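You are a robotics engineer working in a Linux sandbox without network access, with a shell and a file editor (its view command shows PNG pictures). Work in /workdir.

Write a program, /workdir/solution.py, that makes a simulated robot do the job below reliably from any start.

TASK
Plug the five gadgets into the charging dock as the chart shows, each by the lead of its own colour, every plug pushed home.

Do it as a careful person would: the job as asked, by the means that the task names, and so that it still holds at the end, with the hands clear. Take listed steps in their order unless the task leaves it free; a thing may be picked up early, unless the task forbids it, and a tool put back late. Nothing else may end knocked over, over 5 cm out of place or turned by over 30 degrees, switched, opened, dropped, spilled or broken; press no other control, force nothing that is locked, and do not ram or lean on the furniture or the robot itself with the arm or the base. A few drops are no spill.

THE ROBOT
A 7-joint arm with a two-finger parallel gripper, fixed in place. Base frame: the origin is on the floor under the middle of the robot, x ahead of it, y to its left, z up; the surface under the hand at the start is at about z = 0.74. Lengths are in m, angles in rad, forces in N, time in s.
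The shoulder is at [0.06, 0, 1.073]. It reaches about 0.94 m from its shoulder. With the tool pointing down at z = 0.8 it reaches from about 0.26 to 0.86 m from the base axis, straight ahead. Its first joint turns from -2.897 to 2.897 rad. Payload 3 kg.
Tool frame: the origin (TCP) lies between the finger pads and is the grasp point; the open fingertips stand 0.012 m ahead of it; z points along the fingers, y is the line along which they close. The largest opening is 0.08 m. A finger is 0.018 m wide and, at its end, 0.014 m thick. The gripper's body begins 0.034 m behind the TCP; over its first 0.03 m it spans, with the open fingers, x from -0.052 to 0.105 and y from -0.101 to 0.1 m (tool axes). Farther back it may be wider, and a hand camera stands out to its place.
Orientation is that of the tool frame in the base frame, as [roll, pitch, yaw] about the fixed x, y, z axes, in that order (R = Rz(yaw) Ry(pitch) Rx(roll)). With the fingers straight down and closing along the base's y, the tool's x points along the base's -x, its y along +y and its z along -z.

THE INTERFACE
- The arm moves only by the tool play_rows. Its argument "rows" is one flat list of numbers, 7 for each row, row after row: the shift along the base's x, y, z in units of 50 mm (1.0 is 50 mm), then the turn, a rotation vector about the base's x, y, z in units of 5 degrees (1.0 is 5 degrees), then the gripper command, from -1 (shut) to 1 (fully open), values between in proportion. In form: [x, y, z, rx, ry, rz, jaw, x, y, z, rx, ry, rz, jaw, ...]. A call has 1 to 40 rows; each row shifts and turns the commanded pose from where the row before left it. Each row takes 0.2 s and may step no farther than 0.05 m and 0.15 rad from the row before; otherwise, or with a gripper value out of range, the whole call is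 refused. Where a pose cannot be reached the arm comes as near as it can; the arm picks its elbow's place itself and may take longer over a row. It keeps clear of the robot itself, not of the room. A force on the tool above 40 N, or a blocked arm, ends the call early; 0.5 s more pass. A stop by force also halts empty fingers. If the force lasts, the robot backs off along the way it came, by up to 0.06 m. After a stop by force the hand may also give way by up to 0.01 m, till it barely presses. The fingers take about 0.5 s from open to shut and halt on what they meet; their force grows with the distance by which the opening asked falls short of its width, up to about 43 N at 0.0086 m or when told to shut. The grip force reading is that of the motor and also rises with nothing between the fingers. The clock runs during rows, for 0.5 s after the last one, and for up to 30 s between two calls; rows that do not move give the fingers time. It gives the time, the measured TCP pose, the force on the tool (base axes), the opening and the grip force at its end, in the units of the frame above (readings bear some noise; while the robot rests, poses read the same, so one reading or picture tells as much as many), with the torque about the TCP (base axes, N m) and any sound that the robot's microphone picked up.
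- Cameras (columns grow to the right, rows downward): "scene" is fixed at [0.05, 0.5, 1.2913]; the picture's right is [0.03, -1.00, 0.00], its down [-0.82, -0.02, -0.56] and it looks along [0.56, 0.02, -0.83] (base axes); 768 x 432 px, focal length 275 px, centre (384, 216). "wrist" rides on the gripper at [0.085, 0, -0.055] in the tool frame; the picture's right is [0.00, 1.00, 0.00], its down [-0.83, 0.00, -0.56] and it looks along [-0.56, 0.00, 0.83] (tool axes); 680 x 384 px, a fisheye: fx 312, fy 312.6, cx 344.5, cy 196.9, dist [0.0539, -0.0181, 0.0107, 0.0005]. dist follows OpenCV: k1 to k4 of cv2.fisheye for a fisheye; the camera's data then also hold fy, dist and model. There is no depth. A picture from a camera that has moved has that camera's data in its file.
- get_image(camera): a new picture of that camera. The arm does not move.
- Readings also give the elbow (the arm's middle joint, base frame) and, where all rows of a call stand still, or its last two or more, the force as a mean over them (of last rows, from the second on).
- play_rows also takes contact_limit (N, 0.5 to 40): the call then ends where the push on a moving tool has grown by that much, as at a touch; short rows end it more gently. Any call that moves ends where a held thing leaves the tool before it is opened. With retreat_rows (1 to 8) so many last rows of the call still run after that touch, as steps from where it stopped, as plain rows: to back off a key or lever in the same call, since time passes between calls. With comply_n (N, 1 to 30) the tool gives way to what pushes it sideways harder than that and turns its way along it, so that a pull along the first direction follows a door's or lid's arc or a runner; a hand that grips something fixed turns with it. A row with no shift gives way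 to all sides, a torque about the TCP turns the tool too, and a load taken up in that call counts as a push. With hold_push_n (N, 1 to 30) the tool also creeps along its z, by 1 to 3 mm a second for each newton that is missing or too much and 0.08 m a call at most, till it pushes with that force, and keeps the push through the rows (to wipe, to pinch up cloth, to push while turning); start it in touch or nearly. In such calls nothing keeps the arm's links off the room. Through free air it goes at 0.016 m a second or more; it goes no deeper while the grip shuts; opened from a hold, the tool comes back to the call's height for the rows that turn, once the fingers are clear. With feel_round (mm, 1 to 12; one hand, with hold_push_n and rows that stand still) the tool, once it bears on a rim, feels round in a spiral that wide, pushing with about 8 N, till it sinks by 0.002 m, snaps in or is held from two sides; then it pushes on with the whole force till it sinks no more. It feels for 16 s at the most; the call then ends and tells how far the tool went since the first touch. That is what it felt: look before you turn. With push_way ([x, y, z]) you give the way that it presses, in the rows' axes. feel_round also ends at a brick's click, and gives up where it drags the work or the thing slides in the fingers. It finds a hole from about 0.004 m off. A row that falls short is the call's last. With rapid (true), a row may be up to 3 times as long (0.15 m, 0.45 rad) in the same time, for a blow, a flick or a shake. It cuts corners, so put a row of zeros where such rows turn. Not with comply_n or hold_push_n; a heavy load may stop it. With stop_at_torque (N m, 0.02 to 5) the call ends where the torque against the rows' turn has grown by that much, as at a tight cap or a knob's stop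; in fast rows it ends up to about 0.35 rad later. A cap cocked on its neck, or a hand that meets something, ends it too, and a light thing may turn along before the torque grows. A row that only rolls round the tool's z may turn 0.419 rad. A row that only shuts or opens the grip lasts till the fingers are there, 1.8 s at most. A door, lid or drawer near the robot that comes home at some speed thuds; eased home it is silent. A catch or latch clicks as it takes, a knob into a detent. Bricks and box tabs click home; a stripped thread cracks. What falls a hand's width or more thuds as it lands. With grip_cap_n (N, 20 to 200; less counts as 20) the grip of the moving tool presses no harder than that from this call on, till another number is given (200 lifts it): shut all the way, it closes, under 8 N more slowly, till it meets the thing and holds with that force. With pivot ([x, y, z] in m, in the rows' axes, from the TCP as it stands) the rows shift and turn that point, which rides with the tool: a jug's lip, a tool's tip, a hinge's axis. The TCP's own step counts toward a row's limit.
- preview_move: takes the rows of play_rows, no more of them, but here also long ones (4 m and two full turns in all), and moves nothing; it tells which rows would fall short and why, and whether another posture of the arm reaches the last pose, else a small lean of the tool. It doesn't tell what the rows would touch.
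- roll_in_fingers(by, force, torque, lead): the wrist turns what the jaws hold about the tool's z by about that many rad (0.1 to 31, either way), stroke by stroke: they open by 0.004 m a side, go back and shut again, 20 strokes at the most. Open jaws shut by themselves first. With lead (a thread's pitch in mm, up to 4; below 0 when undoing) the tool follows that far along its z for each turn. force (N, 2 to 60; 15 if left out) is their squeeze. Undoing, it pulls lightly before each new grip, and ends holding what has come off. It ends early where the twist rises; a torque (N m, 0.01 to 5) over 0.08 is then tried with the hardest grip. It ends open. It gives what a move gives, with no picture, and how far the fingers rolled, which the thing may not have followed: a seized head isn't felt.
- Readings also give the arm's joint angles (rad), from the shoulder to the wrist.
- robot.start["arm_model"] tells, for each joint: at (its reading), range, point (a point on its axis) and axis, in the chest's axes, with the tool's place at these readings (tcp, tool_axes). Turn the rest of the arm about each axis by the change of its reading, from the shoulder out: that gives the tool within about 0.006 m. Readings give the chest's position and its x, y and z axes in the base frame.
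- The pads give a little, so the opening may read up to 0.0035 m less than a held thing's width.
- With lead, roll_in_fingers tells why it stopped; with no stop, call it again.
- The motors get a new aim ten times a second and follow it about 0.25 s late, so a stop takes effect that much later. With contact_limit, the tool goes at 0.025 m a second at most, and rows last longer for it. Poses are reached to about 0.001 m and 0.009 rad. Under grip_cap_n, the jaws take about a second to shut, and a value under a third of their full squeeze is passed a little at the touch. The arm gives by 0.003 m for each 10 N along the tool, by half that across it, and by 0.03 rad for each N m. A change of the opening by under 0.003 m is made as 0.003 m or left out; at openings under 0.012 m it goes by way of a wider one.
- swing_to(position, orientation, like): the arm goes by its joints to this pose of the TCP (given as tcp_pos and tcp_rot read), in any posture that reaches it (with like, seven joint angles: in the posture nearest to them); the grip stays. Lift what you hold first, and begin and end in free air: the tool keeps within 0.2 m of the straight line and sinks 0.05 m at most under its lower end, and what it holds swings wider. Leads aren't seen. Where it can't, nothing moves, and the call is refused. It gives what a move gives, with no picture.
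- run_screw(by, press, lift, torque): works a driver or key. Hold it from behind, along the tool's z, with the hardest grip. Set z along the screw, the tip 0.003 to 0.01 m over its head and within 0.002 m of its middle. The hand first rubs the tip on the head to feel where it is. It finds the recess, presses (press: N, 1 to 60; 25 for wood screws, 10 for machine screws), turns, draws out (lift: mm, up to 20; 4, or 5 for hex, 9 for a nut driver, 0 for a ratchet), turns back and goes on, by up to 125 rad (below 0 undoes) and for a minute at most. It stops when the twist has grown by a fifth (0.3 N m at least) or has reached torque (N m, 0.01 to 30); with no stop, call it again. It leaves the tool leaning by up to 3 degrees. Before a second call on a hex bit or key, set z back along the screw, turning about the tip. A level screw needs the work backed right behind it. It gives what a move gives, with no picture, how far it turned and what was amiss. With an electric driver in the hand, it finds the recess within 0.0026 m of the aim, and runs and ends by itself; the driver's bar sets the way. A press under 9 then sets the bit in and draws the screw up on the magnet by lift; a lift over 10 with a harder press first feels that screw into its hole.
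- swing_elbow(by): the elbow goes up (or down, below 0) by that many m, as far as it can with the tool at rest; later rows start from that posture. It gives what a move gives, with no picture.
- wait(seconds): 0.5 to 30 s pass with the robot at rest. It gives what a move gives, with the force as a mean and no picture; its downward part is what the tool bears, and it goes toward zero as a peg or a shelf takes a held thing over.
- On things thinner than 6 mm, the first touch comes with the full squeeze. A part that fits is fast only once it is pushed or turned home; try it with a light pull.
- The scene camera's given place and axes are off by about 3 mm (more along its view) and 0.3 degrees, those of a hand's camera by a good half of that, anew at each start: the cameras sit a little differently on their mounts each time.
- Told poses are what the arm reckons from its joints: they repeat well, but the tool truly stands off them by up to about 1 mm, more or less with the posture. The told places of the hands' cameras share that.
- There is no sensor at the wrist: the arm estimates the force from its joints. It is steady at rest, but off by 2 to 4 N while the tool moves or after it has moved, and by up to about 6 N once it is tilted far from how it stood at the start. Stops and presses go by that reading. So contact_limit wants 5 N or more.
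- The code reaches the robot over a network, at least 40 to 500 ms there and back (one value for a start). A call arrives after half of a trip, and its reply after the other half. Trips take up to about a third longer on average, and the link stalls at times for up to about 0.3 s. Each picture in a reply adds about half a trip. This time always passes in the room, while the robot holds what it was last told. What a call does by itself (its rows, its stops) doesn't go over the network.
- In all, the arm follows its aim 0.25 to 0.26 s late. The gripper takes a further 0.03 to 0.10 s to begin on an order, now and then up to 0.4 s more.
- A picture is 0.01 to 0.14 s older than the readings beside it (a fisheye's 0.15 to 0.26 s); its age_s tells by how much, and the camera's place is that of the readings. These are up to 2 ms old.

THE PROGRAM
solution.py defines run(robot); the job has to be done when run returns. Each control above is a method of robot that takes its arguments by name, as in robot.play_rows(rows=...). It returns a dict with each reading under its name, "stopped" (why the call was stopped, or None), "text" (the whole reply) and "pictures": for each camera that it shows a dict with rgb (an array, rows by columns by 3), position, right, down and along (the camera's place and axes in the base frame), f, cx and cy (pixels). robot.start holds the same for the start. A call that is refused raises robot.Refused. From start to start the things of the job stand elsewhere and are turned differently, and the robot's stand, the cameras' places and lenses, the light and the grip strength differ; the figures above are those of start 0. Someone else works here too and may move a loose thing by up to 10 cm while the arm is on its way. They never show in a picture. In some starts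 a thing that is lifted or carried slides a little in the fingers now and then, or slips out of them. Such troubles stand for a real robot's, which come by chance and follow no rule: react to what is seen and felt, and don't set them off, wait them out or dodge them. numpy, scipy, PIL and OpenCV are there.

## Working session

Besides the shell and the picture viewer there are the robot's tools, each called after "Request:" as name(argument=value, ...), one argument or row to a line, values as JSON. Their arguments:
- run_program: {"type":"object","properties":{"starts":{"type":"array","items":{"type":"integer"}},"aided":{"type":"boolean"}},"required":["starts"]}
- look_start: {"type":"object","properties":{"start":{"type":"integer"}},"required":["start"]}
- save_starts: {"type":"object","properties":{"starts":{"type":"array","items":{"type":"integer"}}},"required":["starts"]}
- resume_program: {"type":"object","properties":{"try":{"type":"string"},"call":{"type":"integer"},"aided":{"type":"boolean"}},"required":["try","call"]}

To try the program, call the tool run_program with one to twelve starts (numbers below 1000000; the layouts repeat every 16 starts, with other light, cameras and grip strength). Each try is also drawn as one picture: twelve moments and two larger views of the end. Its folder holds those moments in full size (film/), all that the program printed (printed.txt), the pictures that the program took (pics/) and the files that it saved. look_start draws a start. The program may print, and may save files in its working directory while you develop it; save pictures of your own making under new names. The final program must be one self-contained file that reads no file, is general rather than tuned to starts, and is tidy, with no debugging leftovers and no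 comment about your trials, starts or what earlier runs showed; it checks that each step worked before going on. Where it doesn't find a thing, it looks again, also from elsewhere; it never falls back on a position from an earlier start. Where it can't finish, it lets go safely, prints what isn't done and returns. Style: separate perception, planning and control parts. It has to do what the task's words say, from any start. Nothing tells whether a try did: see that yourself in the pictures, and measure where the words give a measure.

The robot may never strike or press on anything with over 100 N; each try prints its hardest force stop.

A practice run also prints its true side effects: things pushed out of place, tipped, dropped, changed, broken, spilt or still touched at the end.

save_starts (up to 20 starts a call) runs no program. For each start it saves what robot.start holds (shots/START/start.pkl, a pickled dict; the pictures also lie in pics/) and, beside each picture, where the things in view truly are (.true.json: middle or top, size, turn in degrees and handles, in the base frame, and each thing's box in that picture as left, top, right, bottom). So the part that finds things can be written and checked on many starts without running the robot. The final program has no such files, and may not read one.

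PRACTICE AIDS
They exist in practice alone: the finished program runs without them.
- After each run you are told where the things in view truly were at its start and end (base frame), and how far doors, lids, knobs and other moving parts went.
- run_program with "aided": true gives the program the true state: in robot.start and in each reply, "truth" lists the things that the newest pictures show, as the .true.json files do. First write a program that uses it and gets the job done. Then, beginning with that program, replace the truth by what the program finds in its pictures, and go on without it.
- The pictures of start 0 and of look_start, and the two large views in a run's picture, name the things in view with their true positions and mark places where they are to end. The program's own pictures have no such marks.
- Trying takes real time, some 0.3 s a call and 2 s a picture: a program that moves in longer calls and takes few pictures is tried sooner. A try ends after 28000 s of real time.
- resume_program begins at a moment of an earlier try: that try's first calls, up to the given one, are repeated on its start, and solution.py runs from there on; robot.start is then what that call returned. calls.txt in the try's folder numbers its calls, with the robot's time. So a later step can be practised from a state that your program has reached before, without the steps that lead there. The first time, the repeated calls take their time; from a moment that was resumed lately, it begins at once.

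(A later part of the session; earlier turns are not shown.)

```bash
cd /workdir; cat src/t_skills.py
```

```text
class Handling:
    """Takes one plug from the table into its socket."""

    def __init__(self, arm, bench, views, colour, socket, anchor, failures):
        self.arm, self.kinematics, self.bench, self.views = arm, arm.kinematics, bench, views
        self.room, self.table = Room(bench.without(socket), clutter(views, bench)), bench.site.table
        self.colour, self.socket, self.anchor, self.failures = colour, socket, anchor, failures
        self.grip = None                                    # the held plug, in the tool's frame
        self.doubt = np.array([0.0007, 0.0005, 0.04])       # how well that is known: across, along, angle

    def plug_in(self, plug):
        """Puts in a plug that lies on the table or, without one, pulls out the seated one and lays its lead anew."""
        try:
            if plug:
                self.take(plug)
                self.stand_up()
            else:
                self.pull_out()
            if self.socket.shape == WIDE and self.anchor is None:
                self.lay_out_lead()
            self.insert()
        except Setback as setback:
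            note("SETBACK", setback)
            self.give_up()
            raise

    def give_up(self):
        """Lays down in the open whatever is held, and leaves the hand open and raised."""
        arm = self.arm
        arm.aim = arm.pose
        if self.grip is not None and arm.opening > 0.002:
            arm.shift(0.015 * UP, step=0.005, grip_cap_n=200)
            wrong_way = self.grip.on_edge and best_hold_angle(self.room, self.kinematics, self.grip, self.socket, False) is None
            roll = 36 * (-1) ** self.failures if wrong_way else 0
            pose = plan_put_down(self.room, self.kinematics, self.grip, arm.pose, self.anchor, roll, self.failures)
            route = pose and self.route_to(raised(pose, 0.012))
            if route and arm.move(*route, contact_limit=12):
                arm.move(pose, step=0.004, contact_limit=6)
        self.let_go(max(0.024, arm.opening + 0.006))

    # -- moving and feeling ---------------------------------------------------------------------------

    def route_to(self, goal):
        """A way for the held plug: low over the table's front, but over the cords near the dock."""
        near_dock = max(self.bench.site.local(position)[1] for position in (self.arm.position, goal[0])) > -0.07
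        height = OVER_THE_CORDS - 0.07 * (self.anchor is None) if near_dock else 0.045
        return plan_route(self.room, self.kinematics, self.arm.aim, goal, self.grip.across, height, self.grip)

    def carry(self, *route):
        """Takes the held plug along a way, and gives up if its cord holds it back."""
        if not self.arm.move(*route, contact_limit=12):
            raise Setback("the plug was held up on its way")
        if self.arm.opening < 0.003:
            raise Setback("the plug slipped out of the fingers")

    def carry_to(self, goal):
        route = self.route_to(goal)
        if route is None:
            raise Setback("there is no free way for the plug")
        self.carry(*route)

    def touch(self, way):
        """Moves the tool this way till it touches."""
        if self.arm.shift(way, step=0.004, contact_limit=5):
            raise Missed("nothing was touched")

    def sits_square(self):
        """Tells from the opening whether the pads bear on two faces of the plug, and takes note which."""
        ways = [replace(self.grip, on_edge=way) for way in ways_to_lie(self.grip.shape)]
        self.grip = min(ways, key=lambda way: abs(way.across - self.arm.held_width))
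        return abs(self.grip.across - self.arm.held_width) < (0.0012 if self.grip.shape == SMALL_ROUND else 0.0009)

    def check_grip(self):
        if not self.sits_square():
            raise Setback("the plug is not square between the fingers")

    def see_shoulder(self, view, reach=0.011):
        shoulder = Shoulder(view, self.arm.pose, self.colour, self.grip, reach)
        if shoulder.ray is None:
            raise Setback("the plug is not seen in the fingers")
        return shoulder

    def let_go(self, opening):
        """Takes the load off the fingers, opens them and draws them straight up."""
        arm = self.arm
        arm.move(arm.pose)
        arm.jaws(opening)
        self.grip = None
        arm.shift(0.035 * UP, step=0.007)

    # -- taking ---------------------------------------------------------------------------------------

    def take(self, plug):
        """Ends with the plug held squarely by its rear end, its tip toward the camera."""
        arm = self.arm
        plug = self.look_closely(plug, self.choose_grasp(plug))
        grasp = self.choose_grasp(plug)
        self.come_down(grasp)
        for last_try in (False, False, True):
            self.shut_on(plug)
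            if arm.opening < 0.003:
                raise Setback("the fingers missed the plug")
            if not 0 < hold_angle(self.grip) < 100 or arm.position[2] > grasp.pose[0][2] + 0.002:
                raise Setback("the plug has to be laid elsewhere first")
            off = 0.0
            if self.sits_square():
                view = arm.look()
                self.grip = slid(self.grip, along=-self.see_shoulder(view, 0.032).miss(self.grip))
                best = fingers_round(self.grip.carried(*arm.pose), arm.axes[:, 0], tool_lean(arm.axes))
                off = (best[0] - arm.position) @ level(arm.axes[:, 0])
                note("along", off)
                if -0.005 < off < 0.0025:
                    self.grip = centred(view, arm.pose, self.colour, self.grip)
                    note("grip", self.grip)
                    return
            goal = (arm.aim[0] + off * level(arm.axes[:, 0]), arm.aim[1])
            if last_try or self.room.clearance(goal, grasp.opening) < 0.002:
                raise Setback("the plug is not held squarely by its rear end")
            plug, self.grip = self.grip.carried(*arm.pose), None
            arm.jaws(plug.shape.diagonal + PLAY)
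            arm.move(goal, step=0.004)

    def choose_grasp(self, plug):
        grasp = plan_grasp(self.room, self.kinematics, plug, self.failures)
        if grasp is None and self.anchor is None:
            self.tow(plug)
            raise Setback("the plug had to be drawn out into the open first")
        if grasp is None:
            raise OutOfReach("the hand has no room round the plug")
        return grasp

    def go_over(self, pose, opening):
        arm = self.arm
        arm.set_jaws(opening)
        near = np.linalg.norm(pose[0] - arm.aim[0]) + 0.1 * np.linalg.norm(turn_between(arm.aim[1], pose[1])) < 0.04
        route = plan_route(self.room, self.kinematics, arm.aim, pose, opening, 0.0 if near else OVER_THE_CORDS)
        if route is None or not arm.move(*route):
            raise Setback("the hand did not get over the plug")

    def look_closely(self, plug, grasp):
        """Brings the hand over the plug and looks at it and at what lies round it."""
        over = raised(grasp.pose, HOVER)
        first = plan_second_look(self.room, self.kinematics, plug, over)
        self.go_over(first or over, 0.05)
        views = [self.arm.look()]
        if first:
            self.arm.move(over)
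            views.append(self.arm.look())
        plug = refit_lying(views, self.bench, self.colour, plug)
        note("over", plug, tool_lean(self.arm.axes), grasp.opening)
        if plug.misfit > WORST_MISFIT:
            raise Setback("the plug is no longer where it was")
        steepest = min(views, key=lambda view: unit(plug.centre - view.place)[2])
        self.room.renew(plug.centre, 0.05, clutter([steepest], self.bench))
        return plug

    def come_down(self, grasp):
        """Lowers the open fingers to the table. What keeps them well above it is swept aside."""
        arm = self.arm
        self.go_over(raised(grasp.pose, HOVER), grasp.opening)
        arm.move(raised(grasp.pose, 0.025), step=0.008)
        for limit in (7, 12):
            arm.move(grasp.pose, step=0.005, contact_limit=limit)
            note("down", arm.position[2] - grasp.pose[0][2], tool_lean(arm.axes), grasp.opening)
            if arm.position[2] < grasp.pose[0][2] + 0.0012:
                return
        if arm.position[2] > grasp.pose[0][2] + 0.0045:
            if self.room.clearance(arm.pose, grasp.opening + 0.025) > 0.002:
                arm.jaws(grasp.opening + 0.025)
            raise Setback("the fingers did not get down to the table")

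    def shut_on(self, plug):
        """Shuts the fingers; they bring the plug into line."""
        arm = self.arm
        arm.jaws(0)
        middle = plug.centre - ((plug.centre - arm.position) @ arm.axes[:, 1]) * arm.axes[:, 1]
        heading = arm.axes[:, 0] * np.sign(level(arm.axes[:, 0]) @ plug.axis)
        self.grip = lying(plug.shape, middle, heading, plug.bottom, plug.on_edge, plug.pitch).seen_from(*arm.pose)
        self.sits_square()
        self.grip.centre += (self.grip.height - plug.height) / 2 * arm.axes[2]
        note("shut", self.grip, arm.opening, arm.squeeze)

    def tow(self, plug):
        """Gets a plug out of a corner by its cord."""
        arm, cord = self.arm, follow_cord(self.views, self.bench, self.colour, plug)
        tow = plan_tow(self.room, self.kinematics, plug, cord, self.failures)
        if tow is None:
            raise Setback("the hand has no room round the plug or its cord")
        grasp, goal = tow
        note("tow", self.bench.site.local(grasp.pose[0]) * 1000, self.bench.site.local(goal[0]) * 1000, len(cord))
        self.come_down(grasp)
        arm.jaws(0)
        note("cord", arm.opening)
        route = plan_route(self.room, self.kinematics, arm.aim, goal, 0.004, 0.04)
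        if route and arm.opening > 0.001:
            arm.move(*route, contact_limit=8)

    def take_seated(self, above):
        """Shuts the fingers on the plug that stands in the socket, so much above its home."""
        arm = self.arm
        regrip = plan_regrip(self.room, self.kinematics, self.socket)
        if regrip is None:
            raise Setback("the hand has no room at the socket")
        grip, home = regrip
        self.go_over(raised(home, HOVER), 0.022)
        if not arm.move(raised(home, above), step=0.005, contact_limit=8):
            raise Setback("the fingers did not get round the seated plug")
        arm.jaws(0)
        note("regrip", arm.opening)
        return grip

    def pull_out(self):
        """Pulls the seated wide plug out of the dock."""
        self.grip = self.take_seated(0.0)
        self.bench.forget(self.socket)
        self.arm.shift(0.025 * UP, step=0.003)
        note("pulled", self.arm.force, self.arm.opening)
        self.check_grip()

    def press_again(self):
        """Pushes on a plug that stands proud of its socket."""
        try:
            self.take_seated(0.004)
            self.arm.shift(-0.016 * UP, step=0.002, contact_limit=28)
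        finally:
            self.let_go(0.022)

    # -- turning it in the fingers --------------------------------------------------------------------

    def stand_up(self):
        """Turns the plug in the fingers till the hand can put it upright into its socket."""
        for turns in range(4):
            wanted = best_hold_angle(self.room, self.kinematics, self.grip, self.socket, turns > 0)
            if wanted is None:
                raise Setback("the hand has no room at the socket")
            turn_by = wanted - hold_angle(self.grip)
            if turn_by == 0:
                return
            spot = plan_prop(self.room, self.kinematics, self.grip, self.arm.pose, self.anchor, turn_by)
            if spot is None:
                raise Setback("there is no room to turn the plug, as it is held")
            self.turn_on_the_table(*spot, turn_by)
            self.measure_grip(*spot)
        raise Setback("the plug would not turn in the fingers")

    def turn_on_the_table(self, place, heading, turn_by):
        """Presses the plug's tip on the table and, with a light grip, moves the hand on over it."""
        arm, tilt = self.arm, prop_tilt(turn_by)
        self.carry_to(raised(upright_pose(self.grip, place, heading, tilt), 0.012))
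        free = arm.force[2]
        self.touch(-0.024 * UP)
        note("touch", self.grip.carried(*arm.pose).bottom - self.table)
        arm.rest(3, grip_cap_n=20)
        lever, tilts = np.linalg.norm(self.grip.tip - self.grip.hold) + 0.003, np.radians(np.linspace(tilt, tilt + turn_by, 4))
        steps = lever * (np.outer(-np.diff(np.sin(tilts)), heading) + np.outer(np.diff(np.cos(tilts)), UP))
        for step in steps + 0.0005 * np.sign(tilt) * heading:
            for _ in range(4):
                if (missing := PROP_FORCE - (arm.force[2] - free)) > 2:
                    arm.shift(-missing / 3000 * UP, step=0.002)
            arm.shift(step, step=0.002)
            note("stroked", arm.force - free * UP)
        arm.shift(0.014 * UP, step=0.008, grip_cap_n=200)
        self.grip = pivoted(self.grip, turn_by)
        self.check_grip()

    def measure_grip(self, place, heading):
        """Finds out how the plug sits now: by two touches on the table, with the hand leaning either way, and by a look."""
        arm, touches = self.arm, []
        for tilt in FEEL_ANGLES:
            over = raised(upright_pose(self.grip, place, heading, tilt), 0.012)
            if np.linalg.norm(over[0] - arm.position) > 0.05:
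                self.carry_to(over)
            arm.move(over)
            self.touch(-0.024 * UP)
            touches.append(arm.pose)
            arm.shift(0.01 * UP)
        view = arm.look()
        shoulder = self.see_shoulder(view)

        def errors(grip):
            first, second = (grip.carried(*pose).bottom for pose in touches)
            return shoulder.miss(grip) / 0.00015, (first - second) / 0.0003, (second - self.table) / 0.0008

        note("expected", self.grip)
        self.grip = centred(view, arm.pose, self.colour, fit_grip(self.grip, (0.0015, 0.002, 0.2), errors))
        note("pivoted", self.grip, arm.opening, np.array(errors(self.grip)) + 1e-9)
        if np.linalg.norm(errors(self.grip)) > 4:
            raise Setback("it is not clear how the plug sits in the fingers")

    # -- putting it in --------------------------------------------------------------------------------

    def lay_out_lead(self):
        """Lifts the lead clear of the others and lets it down again with its small plug in the open."""
        arm, heading = self.arm, self.bench.site.heading(0)
        way = plan_laying(self.room, self.kinematics, self.grip, self.socket.place, self.failures)
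        if way is None:
            return
        hanging, landed = way
        self.carry(raised(arm.aim, 0.06))
        arm.move((arm.aim[0] + (hanging[0] - arm.aim[0]) * (0.4, 0.4, 1), arm.aim[1]), hanging, step=0.02)
        arm.straighten()
        arm.rest(5)
        note("hanging", self.bench.site.local(hanging[0]) * 1000)
        arm.move(landed, upright_pose(self.grip, self.socket.place + 0.17 * UP, heading), step=0.015)
        note("laid")

    def insert(self):
        arm, site, socket = self.arm, self.bench.site, self.socket
        heading = plan_insertion(self.room, self.kinematics, self.grip, socket)
        if heading is None:
            raise Setback("the hand has no room at the socket")
        self.carry_to(upright_pose(self.grip, socket.place + 0.04 * UP, heading))
        view = arm.look()
        shoulder = self.see_shoulder(view)
        found = find_hole(view, socket.place, site, socket.shape.hole, 0.003 if socket.shape == WIDE else 0.006)
        note("hover", shoulder.miss(self.grip), found and found[1], arm.joints)
        if abs(shoulder.miss(self.grip)) > 0.0008:
            self.doubt = np.array([0.0015, 0.005, 0.06])
        self.grip = fit_grip(self.grip, self.doubt, lambda grip: shoulder.miss(grip) / 0.00015)
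        touched, free = self.touch_beside(heading)
        self.grip, hole = locate_hole(self.grip, self.doubt, shoulder, touched, socket, found and (view, found[0]))
        note("grip", self.grip, "hole", site.local(hole) - site.local(socket.place))
        self.tap_in(hole, heading, free)
        self.let_go(0.022 if socket.shape == WIDE else 0.028)
        note("after")

    def touch_beside(self, heading):
        """Touches the top next to the hole, on its other side if something lies there. Gives the pose, and the force when free."""
        arm, site, place, touches = self.arm, self.bench.site, self.socket.place, []
        beside = 0.008 * site.back if self.socket.shape == WIDE else -0.0115 * np.sign(site.local(place)[0] + 0.01) * site.along
        for side in (1, -1, 0.9):
            arm.move(upright_pose(self.grip, place + side * beside + 0.007 * UP, heading), step=0.01)
            free = arm.force[2]
            self.touch(-0.013 * UP)
            touches.append((-self.depth_in(place), arm.pose, free))
            note("touch", touches[-1][0], arm.force[2] - free)
            if touches[-1][0] < 0.0012:
                break
            arm.shift(0.004 * UP)
        return min(touches, key=lambda touch: touch[0])[1:]

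    def depth_in(self, hole):
        return hole[2] - self.grip.carried(*self.arm.pose).bottom

    def tap_in(self, hole, heading, free):
        """Taps round the hole's likeliest place till the tip goes in, and pushes it home."""
        arm, plane = self.arm, np.array([np.cross(UP, heading), heading])
        window, mouth = ((0.0005, 0.0007), 0.0023) if self.socket.shape == WIDE else ((0.0008, 0.0009), 0.0011)
        search, stray, snaps = TapSearch(window, (0.0005, 0.0004 + self.doubt[0])), np.zeros(2), arm.snaps

        def lower(offset, height):
            """Comes down at this offset from the hole; gives the offset that the tip has in fact."""
            pose = upright_pose(self.grip, hole + (offset - stray) @ plane, heading)
            up = (arm.aim[0] + (pose[0][2] + 0.004 - arm.aim[0][2]) * UP, arm.aim[1])
            arm.move(up, raised(pose, 0.004), step=0.006)
            arm.move(raised(pose, height), step=0.002)
            return plane @ (self.grip.carried(*arm.pose).tip - hole)

        stray = lower(np.zeros(2), 0.001)
        for _ in range(16):
            aim = search.next()
            offset = lower(aim, -0.003)
            if self.depth_in(hole) > 0.0004:
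                arm.shift(-0.003 * UP, step=0.002)
            note("tap", aim, offset, self.depth_in(hole), arm.force[2] - free)
            if self.depth_in(hole) > mouth and self.push_home(hole, free, snaps):
                return
            search.missed(offset)
            stray = stray + 0.6 * (offset - aim)
        raise Missed("the plug did not find the hole")

    def push_home(self, hole, free, snaps):
        """Pushes straight down till the plug snaps in; False if it is not in the hole after all.

        Where it sticks, it is rocked about its tip, first the way it gave."""
        arm, column, length = self.arm, self.arm.position, self.grip.shape.tip
        rocks, side, last = iter((5, -10, 14, -18, 9)), None, 0.0
        for _ in range(40):
            depth, push = self.depth_in(hole), arm.force[2] - free
            note("push", depth, push, arm.snaps > snaps, arm.position - column, arm.force)
            if depth > length + 0.004:
                break
            if (arm.snaps > snaps and push > 15) or (push > 29 and depth > length - 0.001):
                note("home", depth, push, arm.snaps > snaps)
                return True
            if push > 29 or (push > 17 and depth < last + 0.0003 and depth < length - 0.004):
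                note("JAM", depth, push, (arm.position - column) @ arm.axes[:, :2])
                if side and depth < 0.0025:
                    return False
                if (angle := next(rocks, None)) is None:
                    break
                side = side or np.copysign(1, (column - arm.position) @ level(arm.axes[:, 0]))
                swing, tip = turn(np.radians(side * angle) * arm.axes[:, 1]), self.grip.carried(*arm.pose).tip
                arm.move((tip + swing @ (arm.position - tip) - 0.004 * UP, swing @ arm.aim[1]), step=0.001)
                column = arm.position
            else:
                arm.shift(0.5 * (column - arm.position) * (1, 1, 0) - np.clip((33 - push) / 4000, 0.0015, 0.004) * UP, step=0.002)
            last = depth
        raise Setback("the plug would not go home")
```

```bash
cd /workdir; cat src/u_job.py src/s_arm.py
```

```text
# ======================================================================================================
# The job
# ======================================================================================================

# Places of the wrist camera (along, back, height in the dock's frame) with the hand's heading and lean.
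SURVEY_VIEWS = ((-0.15, -0.03, 0.27, -65, 0), (-0.03, -0.03, 0.24, 0, 0), (0.17, 0, 0.29, 85, 0), (0, -0.07, 0.26, 0, -28))
SPARE_SURVEY_VIEWS = ((0.1, -0.05, 0.25, 10, -10), (-0.08, -0.1, 0.26, -10, -25), (0.04, -0.12, 0.3, 0, -30), (-0.1, 0, 0.3, -30, 0))
TABLE_VIEWS = ((0.15, -0.135, 0.33, 0, 15), (-0.15, -0.135, 0.33, 0, 15))
SPARE_TABLE_VIEWS = ((-0.28, -0.04, 0.33, -40, 20), (0, -0.05, 0.33, 0, 20), (0.28, -0.04, 0.33, 40, 20))
CHECK_VIEWS = ((-0.1, -0.17, 0.17, 0, -25), (0, -0.17, 0.19, 0, -22), (0.1, -0.17, 0.17, 0, -25))
LOOKOUTS = ((0.4, 0.4, 1.08), (0.5, 0.0, 1.08), (0.4, -0.35, 1.08))         # TCP places from which to look for the dock
TRIES = 12                      # setbacks after which a lead is given up
PATIENCE = 6                    # setbacks after which a lead that is half done no longer comes first


class Job:
    """Finds out where things are, then puts in one plug after the other."""

    def __init__(self, robot):
        self.robot, self.arm = robot, Arm(robot)
        self.bench = self.chart = None
        self.failures, self.proud = collections.Counter(), []

    def do(self):
        try:
            self.survey()
            self.plug_in_all()
        except (Setback, self.robot.Refused) as setback:
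            print("Stopped:", setback)
        self.stand_clear()
        self.report()

    # -- looking --------------------------------------------------------------------------------------

    def look_from(self, site, along, back, height, heading, lean):
        arm = self.arm
        goal = viewpoint(site.at(along, back, height), site.heading(heading), lean)
        arm.move(raised(arm.aim, max(0.0, site.table + 0.24 - arm.aim[0][2])))
        arm.set_jaws(0.08)
        arm.move(raised(goal, max(0.0, site.table + 0.24 - goal[0][2])), goal)
        return arm.look()

    def sightings(self):
        """Pictures in which to seek the dock: those of the start, and then new ones from elsewhere."""
        arm = self.arm
        yield [View(picture) for picture in self.robot.start["pictures"].values()]
        for place in np.array(LOOKOUTS):
            arm.move(raised(arm.aim, max(0.0, place[2] - arm.aim[0][2])), (place, tool_axes(-place)))
            yield [arm.look(), View(self.robot.get_image(camera="scene")["pictures"]["scene"])]

    def go_to_the_dock(self):
        """Ends over the dock: its rough site and a view of it."""
        arm = self.arm
        for views in self.sightings():
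            site, score = max((find_dock(view, (0.45, 0.2), 0.5) for view in views), key=lambda found: found[1])
            position, axes = viewpoint(site.at(0, -0.11, 0.29), site.heading(0), 0)
            if score < DOCK_MATCH or not arm.kinematics.reaches((position, axes)):
                continue
            arm.move(raised(arm.aim, max(0.0, position[2] + 0.04 - arm.position[2])))
            arm.move((np.array([position[0], position[1], arm.aim[0][2]]), axes))
            arm.straighten()
            view = self.look_from(site, 0, -0.11, 0.29, 0, 0)
            site, score = find_dock(view, site.origin, 0.1)
            note("dock", site.origin, score)
            if score > DOCK_MATCH:
                return site, view
        raise Setback("the dock was not found")

    def survey(self):
        """Finds the dock, the gadgets' sockets and what the chart says."""
        site, view = self.go_to_the_dock()
        views = [view] + [self.look_from(site, *place) for place in SURVEY_VIEWS[:-1]]
        for place in SURVEY_VIEWS[-1:] + SPARE_SURVEY_VIEWS:
            views.append(self.look_from(site, *place))
            site, self.arm.lens, agreeing = calibrate(views, site)
            sockets = {colour: find_socket(views, site, colour) for colour in COLOURS}
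            self.bench = Bench(site, {colour: socket for colour, socket in sockets.items() if socket})
            self.chart = next(filter(None, (read_chart(view, self.bench) for view in views[4:])), None)
            note("survey", agreeing, self.chart, {c: s and np.round(site.local(s.place) * 1000, 1).tolist() for c, s in sockets.items()})
            if agreeing >= 12 and self.chart and all(sockets.values()):
                return
        if agreeing < 6 or not self.chart:
            raise Setback("the dock's slots or the chart could not be made out")

    def look_over(self, places):
        """Views from these places, beginning at the nearer end."""
        site = self.bench.site
        places = min(places, places[::-1], key=lambda way: np.linalg.norm(site.at(*way[0][:3]) - self.arm.position))
        views = [self.look_from(site, *places[0])]
        self.arm.straighten()
        return views + [self.look_from(site, *place) for place in places[1:]]

    # -- choosing -------------------------------------------------------------------------------------

    def ends(self, colour):
        """The two sockets that the lead of this colour has to join."""
        return Socket(self.bench.site.slot(self.chart[colour]), WIDE), self.bench.sockets[colour]

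    def open_ends(self, colour):
        return [socket for socket in self.ends(colour) if not self.bench.is_taken(socket)]

    def leads_to_do(self):
        """The leads still worth trying; low gadgets come first, so that the hand has room at them."""
        colours = sorted(self.bench.sockets, key=lambda colour: self.bench.sockets[colour].place[2])
        return [colour for colour in colours if self.open_ends(colour) and self.failures[colour] < TRIES]

    def next_plug(self, views):
        """The colour and the pose of the plug to take next, or None.

        A lead that is half done comes first; its plug is None if it is not seen. Then comes one that lies on top, in the open."""
        room, kinematics, options = Room(self.bench, clutter(views, self.bench)), self.arm.kinematics, []
        for rank, colour in enumerate(self.leads_to_do()):
            ends, failures = self.open_ends(colour), self.failures[colour]
            found = find_plugs(views, self.bench, colour, [end.shape for end in ends])
            plug = found.get(ends[0].shape)
            if len(ends) == 1 and failures < PATIENCE:
                return colour, plug
            if plug:
                cramped = Grasp.of(plug, TAKE_LEAN).trouble(room, kinematics, 3) is None
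                cost = 1.5 * crossings_over(views, self.bench, colour, plug) + cramped + 0.4 * failures + 0.01 * rank
                options.append((cost, colour, plug))
        return min(options, key=lambda option: option[0])[1:] if options else None

    # -- doing ----------------------------------------------------------------------------------------

    def plug_in_next(self):
        views = self.look_over(TABLE_VIEWS)
        choice = self.next_plug(views)
        if choice is None or choice[1] is None:
            views += self.look_over(SPARE_TABLE_VIEWS)
            choice = self.next_plug(views)
        if choice is None:
            self.failures.update(self.leads_to_do() * 3)
            return
        colour, plug = choice
        note("next", colour, plug)
        wide, small = self.ends(colour)
        socket = small if plug and plug.shape != WIDE else wide
        try:
            try:
                self.put_in(views, colour, socket, plug)
            except OutOfReach:
                self.put_in(views, colour, wide, None)
        except Setback as setback:
            self.failures[colour] += 1
            if isinstance(setback, Missed) and not self.bench.is_taken(small):
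                self.find_gadget_again(colour)

    def handling(self, views, colour, socket):
        other = next(end for end in self.ends(colour) if end.shape != socket.shape)
        anchor = other.place if self.bench.is_taken(other) else None
        return Handling(self.arm, self.bench, views, colour, socket, anchor, self.failures[colour])

    def put_in(self, views, colour, socket, plug):
        """Puts in this plug; without one, the lead is laid out anew."""
        if plug is None:
            if self.bench.is_taken(self.bench.sockets[colour]):
                raise Setback("the wide plug is not found or cannot be taken")
            self.failures[colour] += 1
        self.handling(views, colour, socket).plug_in(plug)
        self.bench.seated.append(socket)

    def find_gadget_again(self, colour):
        socket = find_socket(self.look_over(SURVEY_VIEWS), self.bench.site, colour)
        note("again", colour, socket and socket.place - self.bench.sockets[colour].place)
        if socket:
            self.bench.sockets[colour] = replace(self.bench.sockets[colour], place=socket.place)

    def check_seats(self):
        """Looks at the plugs that were put in, presses on those that stand proud, and tells whether all were home."""
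        views, all_home = self.look_over(CHECK_VIEWS), True
        self.proud = []
        for colour in self.bench.sockets:
            for socket in filter(self.bench.is_taken, self.ends(colour)):
                seat = seat_of(views, self.bench.site, colour, socket)
                all_home &= seat == "home"
                if seat == "gone":
                    self.bench.forget(socket)
                elif seat == "proud":
                    self.proud.append((colour, socket))
        return all_home, views

    def plug_in_all(self):
        for last_round in (False, False, True):
            while self.leads_to_do():
                self.plug_in_next()
            all_home, views = self.check_seats()
            if all_home or last_round:
                return
            for colour, socket in self.proud:
                with contextlib.suppress(Setback):
                    self.handling(views, colour, socket).press_again()

    def stand_clear(self):
        arm = self.arm
        arm.move(raised(arm.aim, max(0.0, TABLE_Z + 0.27 - arm.aim[0][2])))

    def report(self):
        for colour in COLOURS:
            if not self.chart or colour not in self.bench.sockets:
                print(f"Not done: the {colour} lead, as its sockets were not found.")
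                continue
            for end in self.open_ends(colour):
                print(f"Not done: the {'wide' if end.shape == WIDE else 'small'} {colour} plug is not in its socket.")
        for colour, end in self.proud:
            print(f"Not done: the {'wide' if end.shape == WIDE else 'small'} {colour} plug does not look pushed home.")


def run(robot):
    Job(robot).do()
# ======================================================================================================
# Control
# ======================================================================================================

class Setback(Exception):
    """A step did not work; the job looks again and starts that plug anew."""


class OutOfReach(Setback):
    """The loose end of a lead lies where the hand cannot take it."""


class Missed(Setback):
    """A socket is not where it was seen."""


class Arm:
    """Moves the tool to poses. Rows count from the commanded pose, so that is kept beside the measured one."""

    def __init__(self, robot):
        self.robot, self.kinematics = robot, Kinematics(robot.start)
        self.lens, self.jaw, self.reading_error, self.snaps = Lens(), 1.0, np.zeros(3), 0
        self._read(robot.start)
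        self.aim = self.pose
        camera = View(robot.start["pictures"]["wrist"])
        self.camera = ((camera.told_place - self.position) @ self.axes, camera.told_axes @ self.axes)

    def _read(self, reply):
        self.position = np.array(reply["tcp_pos"], float) - self.reading_error
        self.axes = Rotation.from_euler("xyz", reply["tcp_rot"]).as_matrix()
        self.force = np.array(reply["wrist_force"], float)
        self.opening = float(reply["gripper_width"])
        self.squeeze = float(reply["grasp_force"])
        self.joints = np.array(reply["joint angles"], float)
        self.text = reply.get("text") or ""
        self.stopped = reply.get("stopped")
        self.snaps += "snap" in self.text

    @property
    def pose(self):
        return self.position, self.axes

    @property
    def held_width(self):
        """The width of what is held, allowing for the give of the pads."""
        return self.opening + 2.55e-5 * self.squeeze

    def follow(self, poses, **options):
        """Goes through these poses, a row for each. False if that was cut short."""
        for first in range(0, len(poses), 40):
            rows = []
            for position, axes in poses[first:first + 40]:
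                rows += [*(position - self.aim[0]) / 0.05, *np.degrees(turn_between(self.aim[1], axes)) / 5, self.jaw]
                self.aim = (position, axes)
            self._read(self.robot.play_rows(rows=[float(v) for v in rows], **options))
            if self.stopped or "out of reach" in self.text:
                self.aim = self.pose
                return False
        return True

    def move(self, *poses, step=0.03, **options):
        """Goes to these poses one after the other, on straight ways."""
        path = [self.aim]
        for pose in poses:
            if np.linalg.norm(pose[0] - path[-1][0]) + np.linalg.norm(turn_between(path[-1][1], pose[1])) > 1e-6:
                path += self.kinematics.line(path[-1], pose, step)
        return self.follow(path[1:], **options)

    def shift(self, by, **options):
        return self.move((self.aim[0] + by, self.aim[1]), **options)

    def rest(self, rows=2, **options):
        return self.follow([self.aim] * rows, **options)

    def set_jaws(self, opening):
        self.jaw = float(np.clip(opening / 0.04 - 1, -1, 1))

    def jaws(self, opening):
        self.set_jaws(opening)
        self.rest(3)

    def straighten(self):
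        """Brings a posture that has wandered back to the plain one. The hand has to be in free air."""
        plain = self.kinematics.solve(*self.aim)
        if plain is None or np.abs(plain - self.joints).max() < 0.3:
            return
        orientation = Rotation.from_matrix(self.aim[1]).as_euler("xyz")
        try:
            self._read(self.robot.swing_to(position=self.aim[0].tolist(), orientation=orientation.tolist(), like=plain.tolist()))
        except self.robot.Refused:
            return
        self.aim = self.pose

    def look(self):
        """Takes a picture at rest. The camera's told pose is steadier than the tool's, so it corrects that."""
        self.rest(1)
        view = View(self.robot.get_image(camera="wrist")["pictures"]["wrist"], self.lens)
        self.axes = view.told_axes.T @ self.camera[1]
        position = view.told_place - self.axes @ self.camera[0]
        self.reading_error, self.position = self.reading_error + self.position - position, position
        return view
```

```bash
cd /workdir; cat src/a_head.py src/g_grip.py
```

```text
"""Plug five gadgets into a charging dock, each by the lead of its own colour, as a chart shows.

A plug lies flat but has to go in upright. So each one is picked up with a leaning hand, stood on its
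tip on the table and turned in the fingers till it points almost along them, and then tapped into its
socket and pushed home. The wide plug of a lead goes first, then the small one.

Parts: geometry and models of the things, perception, planning, control, and the job itself.
"""
import collections
import contextlib
import functools
import itertools
from dataclasses import dataclass, field, replace

import cv2
import numpy as np
from scipy.optimize import least_squares
from scipy.spatial.transform import Rotation

# ======================================================================================================
# Geometry and models
# ======================================================================================================

UP = np.array([0.0, 0.0, 1.0])
TABLE_Z = 0.74                                  # as told for the robot; measured later on

# The dock, from the middle of its third slot: along the row of slots, toward the back, up.
SLOT_PITCH = 0.034
DOCK_HEIGHT = 0.0336
DOCK_TOP = (-0.088, 0.088, -0.034, 0.020)
DIGIT_ROW = -0.021

# Room taken by the fixed things, as a low and a high corner in the dock's frame, from the table up.
DOCK_BOX = np.array([[-0.089, -0.035, 0.0], [0.115, 0.021, 0.034]])
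DOCK_PLATE = np.array([[-0.097, -0.043, 0.0], [0.115, 0.056, 0.009]])
RACK_BOX = np.array([[-0.205, 0.052, 0.0], [0.205, 0.106, 0.042]])
CHART_FOOT = np.array([[-0.3, 0.12, 0.0], [0.3, 0.5, 0.09]])
CHART_TOP = np.array([[-0.3, 0.21, 0.0], [0.3, 0.5, 0.27]])

# Shares of red, green and blue in a colour, once the dock's top is made grey.
COLOURS = {"red": (0.60, 0.205, 0.195), "green": (0.235, 0.455, 0.31), "blue": (0.18, 0.295, 0.525),
           "pink": (0.417, 0.264, 0.319), "yellow": (0.477, 0.395, 0.128)}
BRIGHTNESS = {"red": 0.39, "green": 0.45, "blue": 0.4, "pink": 0.9, "yellow": 0.8}
GLOSS = 0.15                                    # the most white that a glint is taken to add
BACKGROUNDS = ((0.43, 0.337, 0.233), (0.333, 0.333, 0.334), (0.475, 0.31, 0.215), (0.30, 0.33, 0.37),
               (0.39, 0.32, 0.29))


def prism(back, front, width, thickness, radius):
    """Points that span a bar along x whose long edges are rounded."""
    angles = np.radians([0, 45, 90])
    corner = np.column_stack([width / 2 - radius * (1 - np.cos(angles)), thickness / 2 - radius * (1 - np.sin(angles))])
    return np.array([[x, sy * y, sz * z] for x in (back, front) for y, z in corner for sy in (-1, 1) for sz in (-1, 1)])


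@dataclass(frozen=True)
class Shape:
    """A kind of plug. Its own axes: x toward the tip, y across its width, z through its thickness."""
    length: float
    width: float
    thickness: float
    tip: float
    tip_width: float
    tip_thickness: float
    rounding: float

    @property
    def hole(self):
        return self.tip_width + 0.001, self.tip_thickness + 0.001

    @property
    def diagonal(self):
        return np.hypot(self.width - 2 * self.rounding, self.thickness - 2 * self.rounding) + 2 * self.rounding

    def parts(self):
        end = self.length / 2
        return (prism(-end, end, self.width, self.thickness, self.rounding),
                prism(-end - BOOT, -end, 0.0056, 0.0056, 0.0028),
                prism(end, end + self.tip, self.tip_width, self.tip_thickness, min(self.rounding, self.tip_thickness / 2)))


WIDE = Shape(0.0255, 0.016, 0.0086, 0.012, 0.012, 0.0045, 0.0012)
SMALL_FLAT = Shape(0.0235, 0.012, 0.008, 0.007, 0.0083, 0.0026, 0.0012)
SMALL_ROUND = Shape(0.0235, 0.010, 0.010, 0.010, 0.004, 0.004, 0.005)
CORD = Shape(0.018, 0.0035, 0.0035, 0.0, 0.0035, 0.0035, 0.00175)      # a piece of cord, to be taken like a plug
LEAD_LENGTH = 0.38
BOOT = 0.0085                                   # the sleeve between a plug's body and its cord
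HOLD_BEHIND = 0.009                             # how far behind its middle a plug is held


def unit(v):
    v = np.asarray(v, float)
    return v / np.linalg.norm(v)


def level(v):
    """The horizontal direction of v."""
    return unit([v[0], v[1], 0.0])


def turn(rotvec):
    return Rotation.from_rotvec(rotvec).as_matrix()


def turn_between(r_from, r_to):
    return Rotation.from_matrix(r_to @ r_from.T).as_rotvec()


def tool_axes(heading, lean=0.0):
    """Tool axes with x toward heading and the fingers down, swung toward heading by lean (degrees)."""
    h, t = level(heading), np.radians(lean)
    x, z = h * np.cos(t) + UP * np.sin(t), h * np.sin(t) - UP * np.cos(t)
    return np.column_stack([x, np.cross(z, x), z])


def tool_lean(axes):
    return np.degrees(np.arctan2(axes[2, 0], -axes[2, 2]))


@dataclass
class Site:
    """The dock's frame: origin in its third slot, 'along' from slot 1 to 5, 'back' toward the gadgets."""
    origin: np.ndarray
    yaw: float

    @property
    def along(self):
        return np.array([np.cos(self.yaw), np.sin(self.yaw), 0.0])

    @property
    def back(self):
        return np.cross(UP, self.along)

    @property
    def table(self):
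        return self.origin[2] - DOCK_HEIGHT

    def at(self, along, back, height):
        """A point by its place in this frame and its height over the table."""
        return self.origin + along * self.along + back * self.back + (height - DOCK_HEIGHT) * UP

    def local(self, points):
        return (np.asarray(points) - self.at(0, 0, 0)) @ np.column_stack([self.along, self.back, UP])

    def heading(self, degrees):
        """A horizontal direction: 0 is to the front, 90 along the slots, -90 the other way."""
        a = np.radians(degrees)
        return np.sin(a) * self.along - np.cos(a) * self.back

    def slot(self, number):
        return self.at((number - 3) * SLOT_PITCH, 0, DOCK_HEIGHT)


@dataclass
class Socket:
    """The middle of a hole's mouth, and the plug that it takes."""
    place: np.ndarray
    shape: Shape


@dataclass
class Plug:
    """The middle of a plug's body and its axes: x toward the tip, y across its width or, on edge, its thickness."""
    shape: Shape
    centre: np.ndarray
    axes: np.ndarray
    on_edge: bool = False
    misfit: float = 0.0

    @property
    def axis(self):
        return self.axes[:, 0]

    @property
    def across(self):
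        return self.shape.thickness if self.on_edge else self.shape.width

    @property
    def height(self):
        return self.shape.width if self.on_edge else self.shape.thickness

    @property
    def tip(self):
        return self.centre + (self.shape.length / 2 + self.shape.tip) * self.axis

    @property
    def hold(self):
        """The point of its axis by which it is held."""
        return self.centre - HOLD_BEHIND * self.axis

    @property
    def bottom(self):
        """The height of its lowest corner."""
        return np.vstack(self.parts())[:, 2].min()

    @property
    def pitch(self):
        return np.arcsin(self.axis[2])

    def parts(self):
        """The corners of the body, the boot and the metal tip."""
        return [(part[:, [0, 2, 1]] if self.on_edge else part) @ self.axes.T + self.centre for part in self.shape.parts]

    def carried(self, position, axes):
        """From the tool's frame to the room, with the tool at this pose."""
        return replace(self, centre=position + axes @ self.centre, axes=axes @ self.axes)

    def seen_from(self, position, axes):
        """From the room to the frame of the tool at this pose."""
        return replace(self, centre=(self.centre - position) @ axes, axes=axes.T @ self.axes)


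@dataclass
class Bench:
    """What is known of the fixed things: the dock, the gadgets' sockets, and the plugs that are home."""
    site: Site
    sockets: dict = field(default_factory=dict)
    seated: list = field(default_factory=list)

    def is_taken(self, socket):
        return any(np.linalg.norm(socket.place - seated.place) < 0.005 for seated in self.seated)

    def without(self, socket):
        return replace(self, seated=[s for s in self.seated if np.linalg.norm(socket.place - s.place) > 0.005])

    def forget(self, socket):
        self.seated = self.without(socket).seated

    def _box(self, socket, along, back, low, high):
        """A box is a low and a high corner in the dock's frame."""
        return self.site.local(socket.place) + np.array([[-along, -back, low], [along, back, high]])

    def gadget_boxes(self):
        return [self._box(s, 0.036, 0.017, self.site.table - s.place[2], 0.0) for s in self.sockets.values()]

    def seated_boxes(self):
        bodies = [self._box(s, s.shape.width / 2, s.shape.thickness / 2, 0.0, s.shape.length) for s in self.seated]
        return bodies + [self._box(s, 0.0028, 0.0028, s.shape.length, s.shape.length + BOOT) for s in self.seated]

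    def boxes(self):
        return [DOCK_BOX, DOCK_PLATE, RACK_BOX, CHART_FOOT, CHART_TOP] + self.gadget_boxes() + self.seated_boxes()

    def coloured_things(self):
        """The corners of the things that bear the leads' colours but are no loose plugs."""
        return [np.array([self.site.at(*corner) for corner in itertools.product(*(box + [[-0.003], [0.003]]).T)])
                for box in self.gadget_boxes() + self.seated_boxes()]


def slid(grip, across=0.0, along=0.0, angle=0.0):
    """A held plug after it has slid and turned between the pads."""
    axes = turn([0, angle, 0]) @ grip.axes
    hold = grip.hold + along * grip.axis + across * np.cross([0, 1.0, 0], grip.axis)
    return replace(grip, centre=hold + HOLD_BEHIND * axes[:, 0], axes=axes)


def pivoted(grip, degrees):
    """A held plug after its tip has been pushed round by this angle. It turns about its rear end."""
    angle = np.radians(degrees)
    return slid(grip, across=0.0035 * np.sin(angle), along=-0.0035 * (1 - np.cos(angle)), angle=angle)


def facing(plug, eye):
    """The normal of the held plug's side that is turned to the camera."""
    return plug.axes[:, 2] * np.sign((eye - plug.centre) @ plug.axes[:, 2])


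class Shoulder:
    """The line of sight past the end of a held plug's body, where its colour gives way to the metal."""

    def __init__(self, view, pose, colour, grip, reach):
        plug, self.ray = grip.carried(*pose), None
        steps = np.arange(-reach - 0.003, reach + 0.003, 0.0001)
        line = plug.centre + (plug.shape.length / 2 + steps[:, None]) * plug.axis + plug.height / 2 * facing(plug, view.place)
        strip = line[:, None] + np.linspace(-0.001, 0.001, 7)[:, None] * plug.axes[:, 1]
        shades, tint = view.sample((view.rgb / view.lens.white).astype(np.float32), strip).mean(1), np.array(COLOURS[colour]) - 1 / 3
        paint, coloured = shades @ tint, view.sample(view.colour(colour), strip).mean(1)
        saturation = np.clip(paint / (shades.sum(1) + 0.05) / (tint @ tint), 0, 1)
        on_the_body = np.convolve(coloured > 0.5, np.ones(120))[:len(steps)] > 15
        drop = (on_the_body * np.convolve(coloured + saturation, np.r_[-np.ones(30), np.ones(30)] / 60, "same"))[30:-30]
        if drop.max() < 0.3:
            return
        k = 30 + int(drop.argmax())
        for _ in range(2):
            body, metal = paint[max(k - 20, 0):k - 10].mean(), paint[k + 10:k + 20].mean()
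            end = k - 10.5 + np.clip((paint[k - 10:k + 10] - metal) / (body - metal), 0, 1).sum()
            k = int(np.clip(round(end), 20, len(steps) - 21))
        self.eye = (view.place - pose[0]) @ pose[1]
        self.ray = unit(line[0] + end * 0.0001 * plug.axis - view.place) @ pose[1]

    def miss(self, grip):
        """How far the body of this plug ends beyond that line."""
        radius = 0.0012
        corner = grip.centre + (grip.shape.length / 2 - radius) * grip.axis + (grip.height / 2 - radius) * facing(grip, self.eye)
        return (corner - self.eye) @ unit(grip.axis - (grip.axis @ self.ray) * self.ray) + radius


def centred(view, pose, colour, grip):
    """The grip, with its place across the fingers as the camera sees it against the table."""
    plug, reach = grip.carried(*pose), grip.shape.diagonal / 2 + 0.0015
    offsets = np.linspace(-reach, reach, 81)
    line = plug.centre + (plug.shape.length / 2 - np.array([[0.003], [0.004], [0.005]])) * plug.axis
    cover = view.sample(view.cover(colour), line[:, None] + offsets[:, None] * pose[1][:, 1]).mean(0) + 1e-6
    centre = grip.centre.copy()
    centre[1] = np.clip(centre[1] + cover @ offsets / cover.sum(), -0.0015, 0.0015)
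    return replace(grip, centre=centre)


def fit_grip(grip, spread, errors):
    """The way that the plug sits between the pads, within spread (across, along, angle), by these weighted errors."""
    x = least_squares(lambda x: np.r_[x, errors(slid(grip, *(x * spread)))], np.zeros(3)).x
    return slid(grip, *(x * spread))


def locate_hole(grip, spread, shoulder, touched, socket, sighting):
    """The grip and the hole's place together: from the plug's shoulder, a touch beside the hole and a sighting of it."""
    play = np.array([0.0007] * 3 if socket.shape == WIDE else [0.0012, 0.0012, 0.0007])      # a gadget stands loosely

    def model(x):
        return slid(grip, *(x[:3] * spread)), socket.place + play * x[3:]

    def errors(x):
        held, hole = model(x)
        seen = (sighting[0].project(hole) - sighting[1]) / 0.5 if sighting else []
        return np.r_[x, shoulder.miss(held) / 0.00015, (held.carried(*touched).bottom - hole[2]) / 0.00015, seen]

    return model(least_squares(errors, np.zeros(6)).x)


def seat_of(views, site, colour, socket):
    """How a plug sits, seen from the front: it is "gone", "proud" with its metal showing, or "home"."""
    heights = np.arange(0.0015, socket.shape.length - 0.002, 0.001)
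    front = socket.place + heights[:, None] * UP - socket.shape.tip_thickness / 2 * site.back
    strip = front[:, None] + np.array([[-0.001], [0.0], [0.001]]) * site.along
    paint = np.array([view.sample(view.colour(colour), strip).mean(1) for view in views])
    note("seat", colour, socket.shape == WIDE, ["".join(str(int(p * 9.9)) for p in row) for row in paint])
    if paint[:, heights > 0.011].mean() < 0.5:
        return "gone"
    return "proud" if paint[:, heights < 0.006].max(0).min() < 0.4 else "home"
```

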